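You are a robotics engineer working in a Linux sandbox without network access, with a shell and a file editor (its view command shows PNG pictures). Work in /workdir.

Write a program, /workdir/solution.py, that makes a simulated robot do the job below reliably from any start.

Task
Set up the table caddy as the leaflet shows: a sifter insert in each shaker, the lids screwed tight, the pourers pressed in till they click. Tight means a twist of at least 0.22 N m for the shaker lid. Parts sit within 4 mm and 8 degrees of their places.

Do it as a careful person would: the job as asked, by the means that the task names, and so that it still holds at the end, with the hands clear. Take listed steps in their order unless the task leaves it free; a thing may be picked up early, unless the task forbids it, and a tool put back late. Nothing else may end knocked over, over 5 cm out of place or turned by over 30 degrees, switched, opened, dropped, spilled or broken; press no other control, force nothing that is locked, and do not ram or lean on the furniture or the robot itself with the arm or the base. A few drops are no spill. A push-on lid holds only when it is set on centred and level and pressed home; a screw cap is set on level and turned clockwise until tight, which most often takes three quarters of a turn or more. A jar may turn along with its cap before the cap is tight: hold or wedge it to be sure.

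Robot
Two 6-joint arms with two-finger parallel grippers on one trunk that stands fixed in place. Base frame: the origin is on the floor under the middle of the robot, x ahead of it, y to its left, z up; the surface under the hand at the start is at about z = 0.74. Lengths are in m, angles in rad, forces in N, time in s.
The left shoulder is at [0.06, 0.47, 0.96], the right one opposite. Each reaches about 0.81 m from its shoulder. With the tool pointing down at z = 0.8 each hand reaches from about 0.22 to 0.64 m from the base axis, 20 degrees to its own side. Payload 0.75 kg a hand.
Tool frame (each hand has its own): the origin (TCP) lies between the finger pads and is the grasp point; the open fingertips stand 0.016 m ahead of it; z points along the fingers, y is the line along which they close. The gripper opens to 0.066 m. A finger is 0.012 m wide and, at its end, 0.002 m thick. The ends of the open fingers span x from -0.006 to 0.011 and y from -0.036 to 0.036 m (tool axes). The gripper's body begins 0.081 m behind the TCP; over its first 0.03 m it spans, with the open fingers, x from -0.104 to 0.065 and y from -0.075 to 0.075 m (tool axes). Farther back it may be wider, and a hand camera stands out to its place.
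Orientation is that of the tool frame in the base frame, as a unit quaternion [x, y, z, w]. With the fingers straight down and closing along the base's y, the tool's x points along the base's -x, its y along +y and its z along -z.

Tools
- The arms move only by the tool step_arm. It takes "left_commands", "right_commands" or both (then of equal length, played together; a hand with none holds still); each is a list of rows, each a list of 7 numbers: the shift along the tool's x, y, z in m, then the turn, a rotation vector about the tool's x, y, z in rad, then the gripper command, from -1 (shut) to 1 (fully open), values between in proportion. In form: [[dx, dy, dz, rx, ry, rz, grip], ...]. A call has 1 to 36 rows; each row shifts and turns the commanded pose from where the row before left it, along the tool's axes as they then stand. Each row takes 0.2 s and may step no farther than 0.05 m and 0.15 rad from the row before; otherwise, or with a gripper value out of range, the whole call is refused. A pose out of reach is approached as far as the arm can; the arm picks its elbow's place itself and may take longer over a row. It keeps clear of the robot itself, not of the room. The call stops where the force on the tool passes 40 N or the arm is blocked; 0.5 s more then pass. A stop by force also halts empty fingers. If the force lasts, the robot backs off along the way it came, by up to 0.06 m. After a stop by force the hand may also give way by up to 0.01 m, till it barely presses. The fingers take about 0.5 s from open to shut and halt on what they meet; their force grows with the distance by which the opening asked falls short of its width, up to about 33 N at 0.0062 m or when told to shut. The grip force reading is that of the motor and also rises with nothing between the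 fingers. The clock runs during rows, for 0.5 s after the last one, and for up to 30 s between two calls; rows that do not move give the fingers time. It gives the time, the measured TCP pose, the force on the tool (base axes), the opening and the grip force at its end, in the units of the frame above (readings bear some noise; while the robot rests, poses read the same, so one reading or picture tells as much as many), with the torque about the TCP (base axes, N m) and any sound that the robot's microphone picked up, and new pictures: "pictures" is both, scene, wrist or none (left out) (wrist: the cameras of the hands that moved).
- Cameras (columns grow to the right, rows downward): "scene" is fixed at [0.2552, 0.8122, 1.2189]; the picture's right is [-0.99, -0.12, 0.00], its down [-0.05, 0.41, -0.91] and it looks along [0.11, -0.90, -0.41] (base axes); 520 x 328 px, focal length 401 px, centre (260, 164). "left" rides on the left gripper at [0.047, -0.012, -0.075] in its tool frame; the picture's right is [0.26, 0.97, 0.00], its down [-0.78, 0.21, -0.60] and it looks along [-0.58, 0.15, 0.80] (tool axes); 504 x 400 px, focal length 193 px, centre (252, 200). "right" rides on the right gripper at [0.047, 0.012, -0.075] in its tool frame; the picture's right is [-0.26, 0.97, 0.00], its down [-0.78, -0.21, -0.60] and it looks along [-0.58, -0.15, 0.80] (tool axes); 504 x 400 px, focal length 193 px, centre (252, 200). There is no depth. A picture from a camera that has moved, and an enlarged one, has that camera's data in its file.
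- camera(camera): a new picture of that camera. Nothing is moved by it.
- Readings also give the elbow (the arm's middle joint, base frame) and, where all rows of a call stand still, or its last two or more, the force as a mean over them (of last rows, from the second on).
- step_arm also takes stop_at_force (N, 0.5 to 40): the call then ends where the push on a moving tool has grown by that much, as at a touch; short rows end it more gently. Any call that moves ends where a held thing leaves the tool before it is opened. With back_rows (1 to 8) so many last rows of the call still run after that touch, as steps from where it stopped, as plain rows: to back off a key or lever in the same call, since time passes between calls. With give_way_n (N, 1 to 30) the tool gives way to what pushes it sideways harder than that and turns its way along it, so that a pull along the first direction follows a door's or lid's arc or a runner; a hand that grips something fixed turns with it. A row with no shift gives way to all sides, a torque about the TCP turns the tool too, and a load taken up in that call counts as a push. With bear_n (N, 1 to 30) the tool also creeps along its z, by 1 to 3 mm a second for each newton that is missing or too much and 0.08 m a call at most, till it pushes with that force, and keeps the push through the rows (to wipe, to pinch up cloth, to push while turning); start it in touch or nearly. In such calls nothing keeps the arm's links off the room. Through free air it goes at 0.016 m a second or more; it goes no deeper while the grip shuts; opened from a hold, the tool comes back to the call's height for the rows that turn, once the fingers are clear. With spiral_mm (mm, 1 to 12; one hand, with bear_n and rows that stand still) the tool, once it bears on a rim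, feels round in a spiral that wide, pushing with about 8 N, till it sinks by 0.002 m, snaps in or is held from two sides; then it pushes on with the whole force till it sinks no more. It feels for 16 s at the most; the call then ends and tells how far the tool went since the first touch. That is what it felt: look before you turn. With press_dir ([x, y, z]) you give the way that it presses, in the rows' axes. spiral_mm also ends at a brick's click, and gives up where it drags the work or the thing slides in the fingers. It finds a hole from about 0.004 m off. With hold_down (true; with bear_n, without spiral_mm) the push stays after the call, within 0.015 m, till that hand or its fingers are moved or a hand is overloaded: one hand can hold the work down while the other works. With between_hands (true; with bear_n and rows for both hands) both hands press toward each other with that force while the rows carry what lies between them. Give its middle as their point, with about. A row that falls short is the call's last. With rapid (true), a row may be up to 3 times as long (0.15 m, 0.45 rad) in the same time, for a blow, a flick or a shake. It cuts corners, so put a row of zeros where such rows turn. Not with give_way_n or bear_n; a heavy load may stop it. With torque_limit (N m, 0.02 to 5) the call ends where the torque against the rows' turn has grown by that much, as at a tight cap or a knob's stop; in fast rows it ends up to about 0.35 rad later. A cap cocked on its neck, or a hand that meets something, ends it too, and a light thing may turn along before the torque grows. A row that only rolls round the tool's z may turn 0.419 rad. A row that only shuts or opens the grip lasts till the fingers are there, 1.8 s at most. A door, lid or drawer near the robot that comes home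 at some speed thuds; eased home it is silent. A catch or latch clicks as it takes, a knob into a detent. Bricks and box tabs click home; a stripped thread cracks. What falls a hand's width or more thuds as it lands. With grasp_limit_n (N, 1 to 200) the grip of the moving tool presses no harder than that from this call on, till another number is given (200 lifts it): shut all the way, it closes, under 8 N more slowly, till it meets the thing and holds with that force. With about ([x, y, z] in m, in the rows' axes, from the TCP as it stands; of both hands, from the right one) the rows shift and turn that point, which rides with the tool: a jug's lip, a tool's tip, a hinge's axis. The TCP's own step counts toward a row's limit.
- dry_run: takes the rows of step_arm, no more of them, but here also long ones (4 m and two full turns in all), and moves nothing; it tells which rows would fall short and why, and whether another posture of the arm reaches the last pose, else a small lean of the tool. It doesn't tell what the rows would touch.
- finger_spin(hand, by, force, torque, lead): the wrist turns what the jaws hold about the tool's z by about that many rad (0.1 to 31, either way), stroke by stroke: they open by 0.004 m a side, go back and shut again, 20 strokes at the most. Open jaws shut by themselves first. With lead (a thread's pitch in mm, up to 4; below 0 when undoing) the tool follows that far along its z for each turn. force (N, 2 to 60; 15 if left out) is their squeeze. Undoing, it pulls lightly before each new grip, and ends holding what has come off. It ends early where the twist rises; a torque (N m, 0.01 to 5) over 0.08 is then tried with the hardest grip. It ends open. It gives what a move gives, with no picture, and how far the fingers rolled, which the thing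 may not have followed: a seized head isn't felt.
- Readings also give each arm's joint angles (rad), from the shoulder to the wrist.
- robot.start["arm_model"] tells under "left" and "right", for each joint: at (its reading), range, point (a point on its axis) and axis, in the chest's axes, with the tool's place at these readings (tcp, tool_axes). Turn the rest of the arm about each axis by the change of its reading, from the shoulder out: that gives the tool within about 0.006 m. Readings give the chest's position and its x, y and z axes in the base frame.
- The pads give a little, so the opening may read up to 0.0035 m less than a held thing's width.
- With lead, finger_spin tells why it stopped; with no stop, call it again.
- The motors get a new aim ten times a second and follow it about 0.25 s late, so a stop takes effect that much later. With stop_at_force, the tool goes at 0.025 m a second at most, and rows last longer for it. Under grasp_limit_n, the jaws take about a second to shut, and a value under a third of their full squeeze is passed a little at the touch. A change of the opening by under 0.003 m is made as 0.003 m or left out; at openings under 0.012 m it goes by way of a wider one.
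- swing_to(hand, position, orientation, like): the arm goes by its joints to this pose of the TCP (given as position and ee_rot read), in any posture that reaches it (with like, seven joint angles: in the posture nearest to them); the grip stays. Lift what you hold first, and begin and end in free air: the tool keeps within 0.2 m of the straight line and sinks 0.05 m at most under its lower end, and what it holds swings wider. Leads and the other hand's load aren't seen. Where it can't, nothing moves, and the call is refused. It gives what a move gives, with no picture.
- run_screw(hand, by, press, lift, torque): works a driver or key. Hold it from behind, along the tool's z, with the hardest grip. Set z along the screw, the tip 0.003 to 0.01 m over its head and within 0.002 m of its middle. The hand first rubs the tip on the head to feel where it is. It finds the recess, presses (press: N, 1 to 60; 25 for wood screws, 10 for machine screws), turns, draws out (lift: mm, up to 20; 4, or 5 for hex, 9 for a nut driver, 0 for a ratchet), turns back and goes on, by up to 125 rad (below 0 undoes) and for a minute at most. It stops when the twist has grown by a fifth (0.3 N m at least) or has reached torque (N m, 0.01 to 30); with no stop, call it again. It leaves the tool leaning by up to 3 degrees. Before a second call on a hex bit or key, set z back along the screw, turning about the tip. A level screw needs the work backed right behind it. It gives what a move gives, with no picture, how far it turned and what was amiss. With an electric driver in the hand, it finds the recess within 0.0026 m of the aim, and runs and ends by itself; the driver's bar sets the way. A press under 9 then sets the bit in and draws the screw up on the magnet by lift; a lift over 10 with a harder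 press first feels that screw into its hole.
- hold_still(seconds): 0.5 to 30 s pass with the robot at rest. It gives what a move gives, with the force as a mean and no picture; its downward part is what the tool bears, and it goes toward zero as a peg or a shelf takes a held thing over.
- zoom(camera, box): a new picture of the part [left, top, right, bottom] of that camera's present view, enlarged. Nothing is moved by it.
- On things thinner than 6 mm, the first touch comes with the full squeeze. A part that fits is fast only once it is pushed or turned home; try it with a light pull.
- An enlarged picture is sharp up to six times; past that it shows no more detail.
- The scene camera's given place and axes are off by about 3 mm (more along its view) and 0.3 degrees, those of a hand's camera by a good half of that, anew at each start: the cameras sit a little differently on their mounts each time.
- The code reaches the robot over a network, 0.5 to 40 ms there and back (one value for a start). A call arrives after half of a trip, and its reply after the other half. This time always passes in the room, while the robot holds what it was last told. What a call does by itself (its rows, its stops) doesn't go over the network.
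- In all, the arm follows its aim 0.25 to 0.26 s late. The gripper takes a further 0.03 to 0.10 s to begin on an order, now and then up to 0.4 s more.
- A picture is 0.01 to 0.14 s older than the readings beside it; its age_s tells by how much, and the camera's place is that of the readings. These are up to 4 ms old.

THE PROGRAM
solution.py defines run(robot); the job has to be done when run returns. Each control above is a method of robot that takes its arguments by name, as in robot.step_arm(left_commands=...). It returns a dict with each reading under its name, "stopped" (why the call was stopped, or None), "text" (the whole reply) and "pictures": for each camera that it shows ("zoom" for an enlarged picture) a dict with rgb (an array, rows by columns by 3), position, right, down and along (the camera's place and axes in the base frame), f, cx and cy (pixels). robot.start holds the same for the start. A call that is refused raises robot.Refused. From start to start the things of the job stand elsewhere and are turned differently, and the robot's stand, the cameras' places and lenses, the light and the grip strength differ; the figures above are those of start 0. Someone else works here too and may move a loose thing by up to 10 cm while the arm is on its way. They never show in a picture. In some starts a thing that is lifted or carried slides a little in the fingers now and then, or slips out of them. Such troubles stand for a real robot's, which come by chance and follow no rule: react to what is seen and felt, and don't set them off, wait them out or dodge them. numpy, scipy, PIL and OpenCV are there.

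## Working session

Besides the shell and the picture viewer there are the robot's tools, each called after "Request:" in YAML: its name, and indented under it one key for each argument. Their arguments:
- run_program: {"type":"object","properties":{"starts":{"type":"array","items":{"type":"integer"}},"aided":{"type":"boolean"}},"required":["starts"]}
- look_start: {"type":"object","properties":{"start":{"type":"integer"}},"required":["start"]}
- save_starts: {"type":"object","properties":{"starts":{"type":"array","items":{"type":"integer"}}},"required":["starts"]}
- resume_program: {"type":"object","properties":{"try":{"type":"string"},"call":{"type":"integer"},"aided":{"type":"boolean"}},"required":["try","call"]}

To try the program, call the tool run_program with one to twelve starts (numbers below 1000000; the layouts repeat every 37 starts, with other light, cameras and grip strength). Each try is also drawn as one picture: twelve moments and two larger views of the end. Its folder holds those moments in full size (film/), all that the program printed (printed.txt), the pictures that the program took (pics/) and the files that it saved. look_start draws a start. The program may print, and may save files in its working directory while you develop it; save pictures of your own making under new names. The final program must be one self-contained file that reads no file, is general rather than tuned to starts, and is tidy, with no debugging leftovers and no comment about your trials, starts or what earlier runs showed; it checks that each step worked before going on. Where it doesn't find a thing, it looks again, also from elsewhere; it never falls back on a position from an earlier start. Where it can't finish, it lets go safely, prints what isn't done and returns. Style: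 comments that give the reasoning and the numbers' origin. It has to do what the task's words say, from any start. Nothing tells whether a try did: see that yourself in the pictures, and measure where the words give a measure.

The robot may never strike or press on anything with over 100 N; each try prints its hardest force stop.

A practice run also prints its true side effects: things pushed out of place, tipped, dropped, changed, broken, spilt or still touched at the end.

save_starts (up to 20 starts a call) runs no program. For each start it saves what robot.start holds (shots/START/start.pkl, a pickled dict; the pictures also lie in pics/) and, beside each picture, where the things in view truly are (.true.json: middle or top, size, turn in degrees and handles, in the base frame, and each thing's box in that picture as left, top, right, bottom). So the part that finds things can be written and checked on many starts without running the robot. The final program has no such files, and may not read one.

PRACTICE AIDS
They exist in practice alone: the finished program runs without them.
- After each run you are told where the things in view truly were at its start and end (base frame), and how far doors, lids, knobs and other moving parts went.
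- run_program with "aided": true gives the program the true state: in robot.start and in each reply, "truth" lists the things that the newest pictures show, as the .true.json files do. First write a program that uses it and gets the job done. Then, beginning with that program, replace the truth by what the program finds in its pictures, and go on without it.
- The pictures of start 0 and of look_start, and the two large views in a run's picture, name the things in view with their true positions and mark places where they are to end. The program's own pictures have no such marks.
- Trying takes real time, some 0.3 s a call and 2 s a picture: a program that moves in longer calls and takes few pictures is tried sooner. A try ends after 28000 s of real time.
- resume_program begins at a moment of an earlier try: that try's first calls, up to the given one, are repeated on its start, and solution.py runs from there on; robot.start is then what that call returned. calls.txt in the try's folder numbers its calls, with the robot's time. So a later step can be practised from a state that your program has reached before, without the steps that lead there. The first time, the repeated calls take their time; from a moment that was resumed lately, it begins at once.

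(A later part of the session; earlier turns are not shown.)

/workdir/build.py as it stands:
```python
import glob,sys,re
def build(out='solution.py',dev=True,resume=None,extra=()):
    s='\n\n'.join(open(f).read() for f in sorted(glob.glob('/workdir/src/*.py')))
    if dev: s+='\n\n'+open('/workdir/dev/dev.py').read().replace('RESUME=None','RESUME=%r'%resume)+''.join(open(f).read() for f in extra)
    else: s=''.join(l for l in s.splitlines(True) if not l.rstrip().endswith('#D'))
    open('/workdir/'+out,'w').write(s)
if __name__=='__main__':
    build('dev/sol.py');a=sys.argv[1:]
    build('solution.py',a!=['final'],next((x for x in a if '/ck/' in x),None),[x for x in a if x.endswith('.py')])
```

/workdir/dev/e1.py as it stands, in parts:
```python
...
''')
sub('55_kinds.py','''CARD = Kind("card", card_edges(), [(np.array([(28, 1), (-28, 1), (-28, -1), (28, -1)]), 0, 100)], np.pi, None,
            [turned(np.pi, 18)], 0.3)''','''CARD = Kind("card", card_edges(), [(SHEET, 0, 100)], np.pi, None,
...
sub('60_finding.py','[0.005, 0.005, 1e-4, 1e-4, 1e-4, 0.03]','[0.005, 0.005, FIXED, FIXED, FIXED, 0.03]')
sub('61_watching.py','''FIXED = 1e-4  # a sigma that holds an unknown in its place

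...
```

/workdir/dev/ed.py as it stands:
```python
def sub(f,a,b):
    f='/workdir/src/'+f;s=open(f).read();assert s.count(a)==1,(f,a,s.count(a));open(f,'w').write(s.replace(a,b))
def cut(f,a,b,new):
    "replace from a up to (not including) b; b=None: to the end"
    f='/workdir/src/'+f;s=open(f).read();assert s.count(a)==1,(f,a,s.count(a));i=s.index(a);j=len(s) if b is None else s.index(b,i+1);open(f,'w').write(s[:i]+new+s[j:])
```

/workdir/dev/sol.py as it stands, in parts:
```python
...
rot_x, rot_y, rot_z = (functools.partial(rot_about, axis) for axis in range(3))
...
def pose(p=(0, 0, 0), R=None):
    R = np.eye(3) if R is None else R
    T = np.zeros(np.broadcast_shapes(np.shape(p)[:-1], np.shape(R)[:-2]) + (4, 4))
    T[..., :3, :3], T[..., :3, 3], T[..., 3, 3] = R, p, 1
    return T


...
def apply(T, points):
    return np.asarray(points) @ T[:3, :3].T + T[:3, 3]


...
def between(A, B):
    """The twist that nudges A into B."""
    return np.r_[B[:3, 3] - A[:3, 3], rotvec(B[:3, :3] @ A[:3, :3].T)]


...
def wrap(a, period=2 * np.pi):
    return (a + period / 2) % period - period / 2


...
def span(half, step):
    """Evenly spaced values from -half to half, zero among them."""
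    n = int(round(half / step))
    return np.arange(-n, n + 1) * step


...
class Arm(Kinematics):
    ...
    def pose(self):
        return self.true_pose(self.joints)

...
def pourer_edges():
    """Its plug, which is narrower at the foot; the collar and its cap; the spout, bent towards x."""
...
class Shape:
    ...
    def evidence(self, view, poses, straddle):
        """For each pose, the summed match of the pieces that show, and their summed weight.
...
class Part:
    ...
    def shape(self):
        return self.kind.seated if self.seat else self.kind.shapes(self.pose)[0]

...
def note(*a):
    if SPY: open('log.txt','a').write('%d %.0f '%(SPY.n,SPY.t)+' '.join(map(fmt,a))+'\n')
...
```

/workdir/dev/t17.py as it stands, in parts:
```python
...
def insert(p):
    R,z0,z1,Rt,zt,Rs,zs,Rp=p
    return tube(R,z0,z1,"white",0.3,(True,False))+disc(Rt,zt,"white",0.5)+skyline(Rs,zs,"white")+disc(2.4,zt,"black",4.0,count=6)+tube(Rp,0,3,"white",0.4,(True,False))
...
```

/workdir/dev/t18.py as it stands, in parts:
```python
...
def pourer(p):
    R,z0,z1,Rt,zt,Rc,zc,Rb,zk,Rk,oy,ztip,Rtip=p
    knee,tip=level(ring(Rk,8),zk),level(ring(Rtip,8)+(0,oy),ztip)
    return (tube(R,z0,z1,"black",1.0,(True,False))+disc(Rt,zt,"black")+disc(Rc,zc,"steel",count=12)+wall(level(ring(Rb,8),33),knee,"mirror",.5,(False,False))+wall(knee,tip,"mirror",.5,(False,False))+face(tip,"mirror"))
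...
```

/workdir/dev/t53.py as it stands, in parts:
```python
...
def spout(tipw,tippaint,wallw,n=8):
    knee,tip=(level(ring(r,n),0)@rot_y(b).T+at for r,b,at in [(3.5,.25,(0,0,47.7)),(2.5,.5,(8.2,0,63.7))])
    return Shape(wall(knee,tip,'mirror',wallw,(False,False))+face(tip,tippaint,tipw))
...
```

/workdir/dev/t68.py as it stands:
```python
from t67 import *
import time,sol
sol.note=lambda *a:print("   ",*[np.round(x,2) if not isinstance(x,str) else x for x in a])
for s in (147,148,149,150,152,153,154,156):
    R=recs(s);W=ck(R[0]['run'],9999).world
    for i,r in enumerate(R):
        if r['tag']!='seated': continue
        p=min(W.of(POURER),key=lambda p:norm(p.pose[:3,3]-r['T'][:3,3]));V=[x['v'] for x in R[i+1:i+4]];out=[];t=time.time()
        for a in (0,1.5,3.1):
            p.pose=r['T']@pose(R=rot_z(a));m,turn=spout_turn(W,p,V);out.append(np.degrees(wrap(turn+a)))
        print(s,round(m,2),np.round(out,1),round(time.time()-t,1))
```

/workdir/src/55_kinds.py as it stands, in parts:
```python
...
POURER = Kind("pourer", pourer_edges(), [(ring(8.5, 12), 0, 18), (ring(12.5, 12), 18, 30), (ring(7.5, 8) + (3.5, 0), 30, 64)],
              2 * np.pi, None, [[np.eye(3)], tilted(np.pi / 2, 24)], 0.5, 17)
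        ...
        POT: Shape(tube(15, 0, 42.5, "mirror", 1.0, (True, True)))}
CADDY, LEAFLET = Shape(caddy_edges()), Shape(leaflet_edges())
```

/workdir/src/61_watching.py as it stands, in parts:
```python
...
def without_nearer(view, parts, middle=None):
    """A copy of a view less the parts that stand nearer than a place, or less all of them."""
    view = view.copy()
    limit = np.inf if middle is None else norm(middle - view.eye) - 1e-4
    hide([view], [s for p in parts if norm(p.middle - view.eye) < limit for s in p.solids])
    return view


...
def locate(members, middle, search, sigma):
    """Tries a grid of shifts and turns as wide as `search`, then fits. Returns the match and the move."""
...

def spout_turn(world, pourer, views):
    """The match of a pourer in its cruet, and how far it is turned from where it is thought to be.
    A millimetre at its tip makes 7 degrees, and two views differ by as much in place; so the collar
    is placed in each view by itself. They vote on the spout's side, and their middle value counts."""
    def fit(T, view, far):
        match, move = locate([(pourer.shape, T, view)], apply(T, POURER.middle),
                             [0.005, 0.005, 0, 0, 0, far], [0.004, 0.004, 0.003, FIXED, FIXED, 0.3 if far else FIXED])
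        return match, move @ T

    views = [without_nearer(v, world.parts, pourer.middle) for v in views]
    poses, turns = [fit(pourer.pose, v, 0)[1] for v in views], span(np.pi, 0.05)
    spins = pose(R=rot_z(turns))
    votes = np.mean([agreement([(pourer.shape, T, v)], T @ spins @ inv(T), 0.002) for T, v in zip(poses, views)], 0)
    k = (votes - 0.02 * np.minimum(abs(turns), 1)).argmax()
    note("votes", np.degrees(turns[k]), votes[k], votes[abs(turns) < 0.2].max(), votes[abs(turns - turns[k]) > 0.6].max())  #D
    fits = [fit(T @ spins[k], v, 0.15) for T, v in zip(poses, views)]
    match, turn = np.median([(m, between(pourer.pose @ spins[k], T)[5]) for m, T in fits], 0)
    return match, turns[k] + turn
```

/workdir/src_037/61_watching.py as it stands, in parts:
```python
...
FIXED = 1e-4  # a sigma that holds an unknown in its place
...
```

View /workdir/m.png

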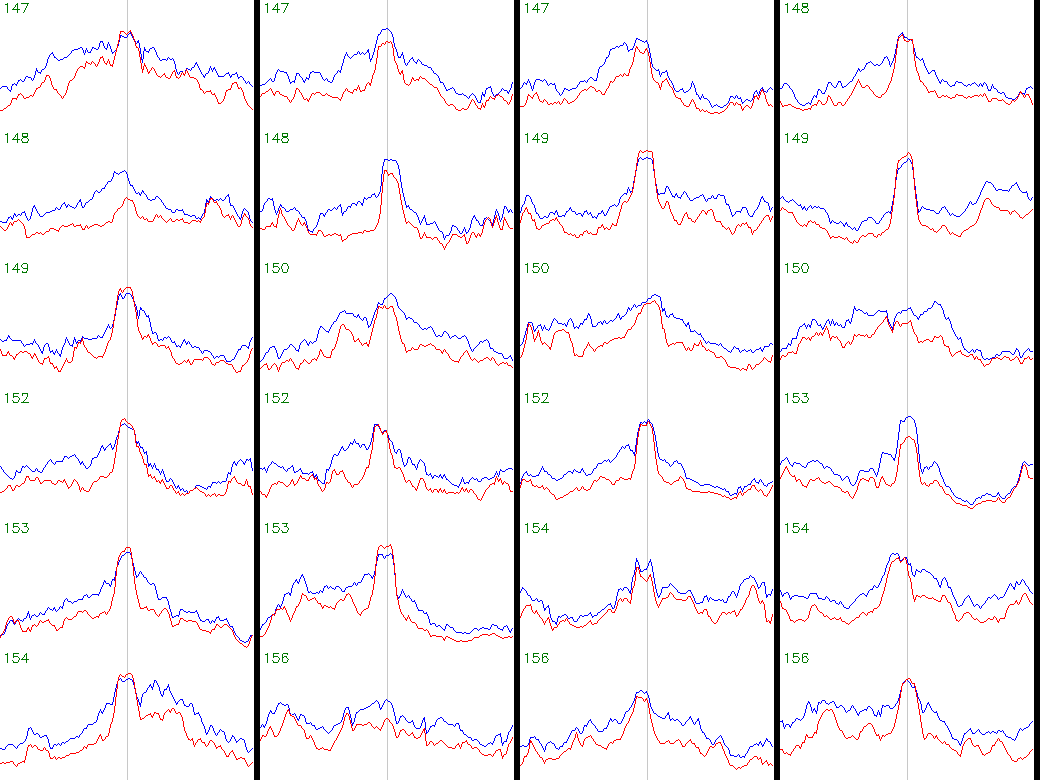

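```bash
cd /workdir && export OMP_NUM_THREADS=1 OPENBLAS_NUM_THREADS=1 && cat > /tmp/e.py <<'EOF'
import sys; sys.path.insert(0,'/workdir/dev')
from ed import *
cut('61_watching.py','def spout_turn',None,'''def spout_turn(world, pourer, views):
    """The match of a pourer in its cruet, and how far it is turned from where it is thought to be.
    A millimetre at its tip makes 7 degrees, and two views differ by as much in place; so each view
    is fitted by itself, and the middle value counts. A wide turn has to show plainly in the spout."""
    def fit(T, view):
        match, move = locate([(pourer.shape, T, view)], apply(T, POURER.middle),
                             [0.005, 0.005, 0, 0, 0, 0.3], [0.004, 0.004, 0.003, FIXED, FIXED, 0.3])
        T = move @ T
        return match, pourer.shape.fit([view], T, [0.003, 0.003, 0.002, FIXED, FIXED, 0.2])

    views, turns, turn = [without_nearer(v, world.parts, pourer.middle) for v in views], span(np.pi, 0.05), 0.0
    for _ in range(2):
        T = pourer.pose @ pose(R=rot_z(turn))
        fits = [fit(T, v) for v in views]
        match, more = np.median([(m, between(T, found)[5]) for m, found in fits], 0)
        turn += more
        spins = rot_z(turn + turns) @ pourer.pose[:3, :3]
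        good, seen = sum(np.array(SPOUT.evidence(v, np.float32(pose(found[:3, 3], spins)), 0.0015))
                         for v, (_, found) in zip(views, fits))
        votes = good / (seen + 0.02)
        note("votes", np.degrees([between(pourer.pose, f)[5] for _, f in fits]), np.degrees(turns[votes.argmax()]), votes.max(), votes[abs(turns) < 0.12].max())  #D
        if votes.max() < votes[abs(turns) < 0.12].max() + 0.1:
            break
        turn += turns[votes.argmax()]
    return match, wrap(turn)
''')
sub('55_kinds.py','''CADDY, LEAFLET = Shape''','''SPOUT = Shape([e for e in pourer_edges() if e[0][2] > 48])  # from its bend on
CADDY, LEAFLET = Shape''')
EOF
python3 /tmp/e.py && python3 build.py && cd dev && python3 t68.py | grep -v votes; python3 t68.py | head -24; sed -n 1,148p ../src/62_hand.py
```

```text
147 0.63 [1.7 1.7 1.7] 0.1
147 0.64 [-1.8 -1.8 -1.9] 0.2
147 0.65 [-4.8 -4.9 -4.9] 0.2
148 0.67 [-3. -3. -3.] 0.1
148 0.65 [-4.8 -4.7 -7. ] 0.1
148 0.69 [6.4 6.4 6.4] 0.1
149 0.6 [-1.3 -1.2 -1.2] 0.1
149 0.63 [-2.2 -1.4 -3.1] 0.1
149 0.57 [-1.4 -1.7 -1.4] 0.1
150 0.65 [-1.6 -0.8 -0.1] 0.1
150 0.65 [7.3 7.3 7.3] 0.1
150 0.66 [-3.6 -3.6 -3.8] 0.1
152 0.66 [ 0.1 -0.9  0. ] 0.1
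152 0.64 [-7.2 -6.2 -6.9] 0.1
152 0.58 [-1.5 -1.6 -1.6] 0.1
153 0.65 [3.2 2.8 2.8] 0.1
153 0.67 [-2.5 -2.4 -2.5] 0.1
153 0.67 [-2.2 -2.1 -2.1] 0.1
154 0.64 [-4.1 -4.6 -4.6] 0.1
154 0.65 [-10.9 -10.9 -11. ] 0.1
154 0.69 [-1.7 87.6 -1.6] 0.1
156 0.65 [ 0.  77.5  0.2] 0.1
156 0.62 [-4.8 -5.3 -4.9] 0.1
156 0.7 [3.2 4.1 3.2] 0.1
    votes [-1.67  1.73  2.29] -5.73 0.73 0.73
    votes [-15.48  -6.14 -30.38] -68.75 0.73 0.46
    votes [-88.15 -84.22 -83.72] -5.73 0.73 0.73
    votes [ -6.76 -21.11   6.22] -174.75 0.74 0.4
    votes [-178.07 -175.89 -175.47] -5.73 0.73 0.73
147 0.63 [1.7 1.7 1.7] 0.1
    votes [ 6.06 -2.81 -1.84] 2.86 0.73 0.73
    votes [  1.69 -17.79  22.81] -88.81 0.67 0.3
    votes [-80.31 -88.85 -87.79] 0.0 0.73 0.73
    votes [ 26.8  -10.56  17.69] 163.29 0.74 0.46
    votes [-170.97  179.48 -179.52] 2.86 0.73 0.73
147 0.64 [-1.8 -1.8 -1.9] 0.1
    votes [-0.45 -4.78 -6.9 ] -5.73 0.71 0.71
    votes [ -4.18   1.52 -16.99] -91.67 0.72 0.34
    votes [-87.62 -90.87 -93.57] -8.59 0.71 0.71
    votes [36.33  4.71  6.66] 163.29 0.71 0.42
    votes [-179.22  177.46  174.66] -8.59 0.72 0.71
147 0.65 [-4.8 -4.9 -4.9] 0.1
    votes [-2.96 -4.5  -1.57] -2.86 0.73 0.73
    votes [ 14.74 -13.36 -15.9 ] -80.21 0.74 0.38
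    votes [-88.95 -90.46 -87.6 ] -5.73 0.73 0.73
    votes [ 5.47  2.58 -8.39] 174.75 0.73 0.35
    votes [ 179.37  177.88 -179.23] -2.86 0.73 0.73
148 0.67 [-3. -3. -3.] 0.1
# ---------------------------------------------------------------- the hand and its grasps
PAD = 0.012  # the pads grip best this far ahead of the TCP
STAND_OFF = 0.075  # the hand looks at a part from this far back along its fingers
LIFT = 0.028  # holders and pockets are 0.02 m deep at most


def wire_box(x, y, z, step=0.016):
    """Points along the edges of a box."""
    axes = [np.linspace(a, b, int((b - a) / step) + 2) for a, b in (x, y, z)]
    points = grid(*axes)
    return points[sum(np.isin(points[:, k], axes[k][[0, -1]]) for k in range(3)) > 1]


# Rail, camera, the housing opposite and the wrist, in tool axes, from pictures of the gripper.
HAND_BODY = np.vstack([wire_box((-0.024, 0.024), (-0.076, 0.076), (-0.09, -0.056)),
                       wire_box((0.035, 0.068), (-0.026, 0.026), (-0.10, -0.064)),
                       wire_box((-0.108, -0.03), (-0.028, 0.028), (-0.146, -0.086), 0.025),
                       wire_box((-0.033, 0.033), (-0.033, 0.033), (-0.23, -0.11), 0.04)])
FOREARM_BODY = np.array([(x, y, z) for x in np.arange(-0.27, 0, 0.03) for y in (-0.04, 0, 0.04) for z in (-0.07, 0.04)])


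def hand_points(gap):
    """The hand as points. A finger widens and thickens from its tip to its root."""
    z = np.array([0.016, 0.010, 0.003, -0.005, -0.014, -0.024, -0.036, -0.05])
    half, thick = 0.0068 + 0.19 * (0.016 - z), 0.0025 + 0.53 * (0.016 - z)
    return np.vstack([np.c_[half * a, side * (gap / 2 + thick * b), z] for side in (1, -1)
                      for a, b in ((-1, 0), (1, 0), (-0.85, 1), (0, 1), (0.85, 1))] + [HAND_BODY])


def backed(T, by):
    """Tool poses drawn back along the fingers."""
    return T @ pose(-UP * by)


def grasp(z, yaw, lean):
    """The tool in a part's frame: its pads level with each other at height z, its fingers leaning."""
    return backed(pose(UP * z, tool_axes(yaw, lean, yaw)), PAD)


def pierces(kind, points):
    """Whether any of each set of points (..., n, 3), in the part's frame, lies within the part."""
    hit = False
    for solid in kind.solids:
        outline = solid[:len(solid) // 2]
        normals = np.cross(unit(np.roll(outline, -1, 0) - outline), UP)
        inside = (points @ normals.T - (outline * normals).sum(1)).max(-1) < 0.001
        hit = hit | (inside & (points[..., 2] > solid[0, 2] - 0.003) & (points[..., 2] < solid[-1, 2] + 0.003)).any(-1)
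    return hit


class Grasps:
    """The ways to hold one kind of part. `poses` has a row for each, with all its equal turns.

    bands: (height of the pads, width there, headings, cost)."""

    def __init__(self, kind, bands, most_lean):
        turns = [pose(R=R) for R in (turned(2 * np.pi, round(2 * np.pi / kind.period)) if kind.period else turned(2 * np.pi, 24))]
        poses, self.width, self.cost = [], [], []
        for z, width, yaws, cost in bands:
            for yaw, lean in itertools.product(yaws, span(most_lean, 0.15)):
                # The insert's flange is only just thicker than the fingertips' corners reach down.
                G = grasp(z + (0.006 * abs(np.sin(lean)) if kind is INSERT else 0), yaw, lean)
                if not pierces(kind, np.array([apply(backed(G, b), hand_points(width + 0.004)) for b in (0, 0.02)])).any():
                    poses.append(turns @ G)
                    self.width.append(width)
                    # A slight lean with the camera beneath gives the best view.
                    self.cost.append(cost + 0.8 * abs(lean - 0.25) + 0.3 * (lean < 0))
        self.poses, self.width, self.cost = np.array(poses), np.array(self.width), np.array(self.cost)
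        # At a seat, a hand that leans far sees little, and its camera comes close to the neighbours.
        self.seat_cost = 10 * np.maximum(np.arccos(-self.poses[:, 0, 2, 2].clip(-1, 1)) - 0.6, 0)


def bottle_grasps(kind, heights, neck_z, neck):
    """By two sides, by two cut corners, or by the neck. Low grips are only for moving it about."""
    return Grasps(kind, [(z, 0.045, [0], cost) for z, cost in heights]
                  + [(z, 0.0566, [np.pi / 4], cost + 1.5) for z, cost in heights]
                  + [(neck_z, neck, np.arange(4) * np.pi / 8, 1.5)], 2.7)


GRASPS = {
    **dict.fromkeys(SHAKERS, bottle_grasps(SHAKERS[0], [(0.044, 0), (0.032, 0.3), (0.016, 0.8), (0.009, 2.5)], 0.071, 0.038)),
    **dict.fromkeys(CRUETS, bottle_grasps(CRUETS[0], [(0.073, 0), (0.056, 0.2), (0.038, 0.4), (0.018, 1), (0.01, 2.5)], 0.113, 0.0244)),
    INSERT: Grasps(INSERT, [(0.0105, 0.036, [0], 0)], 1.5),
    LID: Grasps(LID, [(0.012, 0.046, [0], 0)], 1.5),
    POT: Grasps(POT, [(0.035, 0.03, [0], 0), (0.018, 0.03, [0], 0.5), (0.04, 0.03, [0], 1)], 2.7),
    CARD: Grasps(CARD, [(0.075, 0.002, [0], 0), (0.088, 0.002, [0], 1)], 1.2),
    POURER: Grasps(POURER, [(0.024, 0.0242, np.arange(24) * np.pi / 12, 0)], 1.35),
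}


def opening_for(width):
    return np.clip(width + 0.014, 0.026, FULL_GAP)


def grips(kind, width, gap):
    """Whether this gap is right for a grip. The pads give by 3.5 mm, a pourer's rubber by 9 mm more.
    A lying bottle may only roll square to the pads once it is lifted."""
    return (max(width - (0.012 if kind is POURER else 0.0045), NO_GAP) < gap
            < width + (0.01 if kind in BOTTLES else 0.003))


# What it costs to keep none, one, ... or all of the MARGINS.
CRAMPED = np.array([np.inf, 4.0, 1.5, 0.5, 0.0])
# Within EASE of its range's end a joint costs more and more: a stretched arm is soft and
# inexact, and a straight wrist makes the two rolls whirl.
EASE, STRAIN = np.array([0.2, 0.15, 0.5, 0.6, 0.4, 0.35]), np.array([2, 2, 3, 2, 3, 3])


def strain(arm, poses):
    q = arm.inverse(poses) - arm.errors[:6]
    slack = np.nan_to_num(np.minimum(q - JOINT_LOW, JOINT_HIGH - q), nan=-1)
    return np.where((slack > 0).all(-1), np.clip(1 - slack / EASE, 0, 1) ** 2 @ STRAIN, np.inf)


def effort(arm, heights, poses, gap, backs=(0,)):
    """The cost of having the tool at each pose, and at these distances back from it. A hand that
    comes from the whole stand-off is there to lift or lower something."""
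    cost = np.maximum(strain(arm, poses), strain(arm, backed(poses, backs[-1])))
    if backs[-1] == STAND_OFF:
        cost[np.isinf(strain(arm, pose(UP * LIFT) @ poses))] = np.inf
    kept = np.full(len(poses), len(MARGINS)) * np.isfinite(cost)
    for back in backs:
        k = np.flatnonzero(kept)
        kept[k] = np.minimum(kept[k], heights.room(backed(poses[k], back), hand_points(gap), 0.002))
    k = np.flatnonzero(kept)
    kept[k] = np.minimum(kept[k], heights.room(arm.links(arm.inverse(poses[k]))[0], FOREARM_BODY, 0.005))
    return cost + CRAMPED[kept]


def grasp_efforts(arms, heights, kind, poses, backs=(0, 0.02, 0.045, STAND_OFF), wider=0.0):
    """The cost for each pose of a part, arm, grasp and turn of that grasp."""
    grasps = GRASPS[kind]
    cost = np.full((len(poses), len(arms)) + grasps.poses.shape[:2], np.inf, np.float32)
    for a, arm in enumerate(arms):
        for width in np.unique(grasps.width):
            g = np.flatnonzero(grasps.width == width)
            for k in range(0, len(poses), 16):
                tools = poses[k:k + 16, None, None] @ grasps.poses[g]
                some = np.full(tools.shape[:3], np.inf)
                down = tools[..., 2, 2] < 0.1
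                some[down] = effort(arm, heights, tools[down], opening_for(width + wider), backs)
                cost[k:k + 16, a, g] = some
    return cost


def cheapest(cost):
    """Of each grasp's turns: the least cost, and which turn has it."""
    return cost.min(-1), cost.argmin(-1)
```

```bash
cd /workdir && python3 build.py && tail -40 solution.py
```

```text
import pickle,os,sys,io,time,traceback,warnings
warnings.simplefilter('ignore');cv2.setNumThreads(1)
DEG=np.array([1e3]*3+[57.3]*3)
class Spy:
    def __init__(s,r,n=0): s.r,s.n,s.start,s.Refused,s.t,s.pics=r,n,r.start,r.Refused,0,0
    def __getattr__(s,k):
        def f(**a):
            s.n+=1;o=getattr(s.r,k)(**a);s.t=o.get('time',s.t);s.pics+=k in('camera','zoom')
            if o.get('stopped') or o.get('heard'): note('!!',k,o.get('stopped'),o.get('heard'))
            odd=[l for l in o.get('text','').splitlines() if 'joints allow a turn' not in l and not l.startswith(('time:','left_','right_','chest ','stopped','heard'))]
            if odd and k not in('camera','zoom') and not o.get('stopped'): note('TEXT',k,' | '.join(odd)[:260])
            if 'truth' in o and k in('camera','zoom'): s.truth=o['truth']
            return o
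        return f
def fmt(x):
    if isinstance(x,np.ndarray): return '['+' '.join(('%.3f' if abs(x).max()<1 and len(x)==3 else '%.1f')%v for v in x)+']'
    return '%.4g'%x if isinstance(x,(float,np.floating)) else str(x)
def note(*a):
    if SPY: open('log.txt','a').write('%d %.0f '%(SPY.n,SPY.t)+' '.join(map(fmt,a))+'\n')
SPY=None
class Pk(pickle.Pickler):
    def persistent_id(s,o): return o.name if isinstance(o,Kind) else 'robot' if isinstance(o,Spy) else ('cls',o.__name__) if isinstance(o,type) and o.__name__ in('Job','Arm','World','Part','Seat') else None
class Up(pickle.Unpickler):
    def persistent_load(s,i): return SPY if i=='robot' else globals()[i[1]] if isinstance(i,tuple) else next(k for k in WANTED if k.name==i)
def checkpoint(job):
    if SPY:
        os.makedirs('ck',exist_ok=True);Pk(open('ck/%d'%SPY.n,'wb')).dump(job);note('ck cpu %.0f'%time.process_time())
def loadck(f): return Up(open(f,'rb')).load()
RESUME=None
def run(robot):
    global SPY
    SPY=Spy(robot)
    try:
        if RESUME: SPY.n=int(RESUME.split('/')[-1]);job=loadck('/workdir/runs/'+RESUME)
        else: job=Job(SPY)
        job.work()
    except Exception as e: print('EXC',repr(e),[(f.name,f.lineno) for f in traceback.extract_tb(e.__traceback__)][1:][-5:]);note('EXC',traceback.format_exc())
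    print('t %.0f cpu %.0f'%(SPY.t,time.process_time()),sum('TROUBLE' in l for l in open('log.txt')),'troubles')
```

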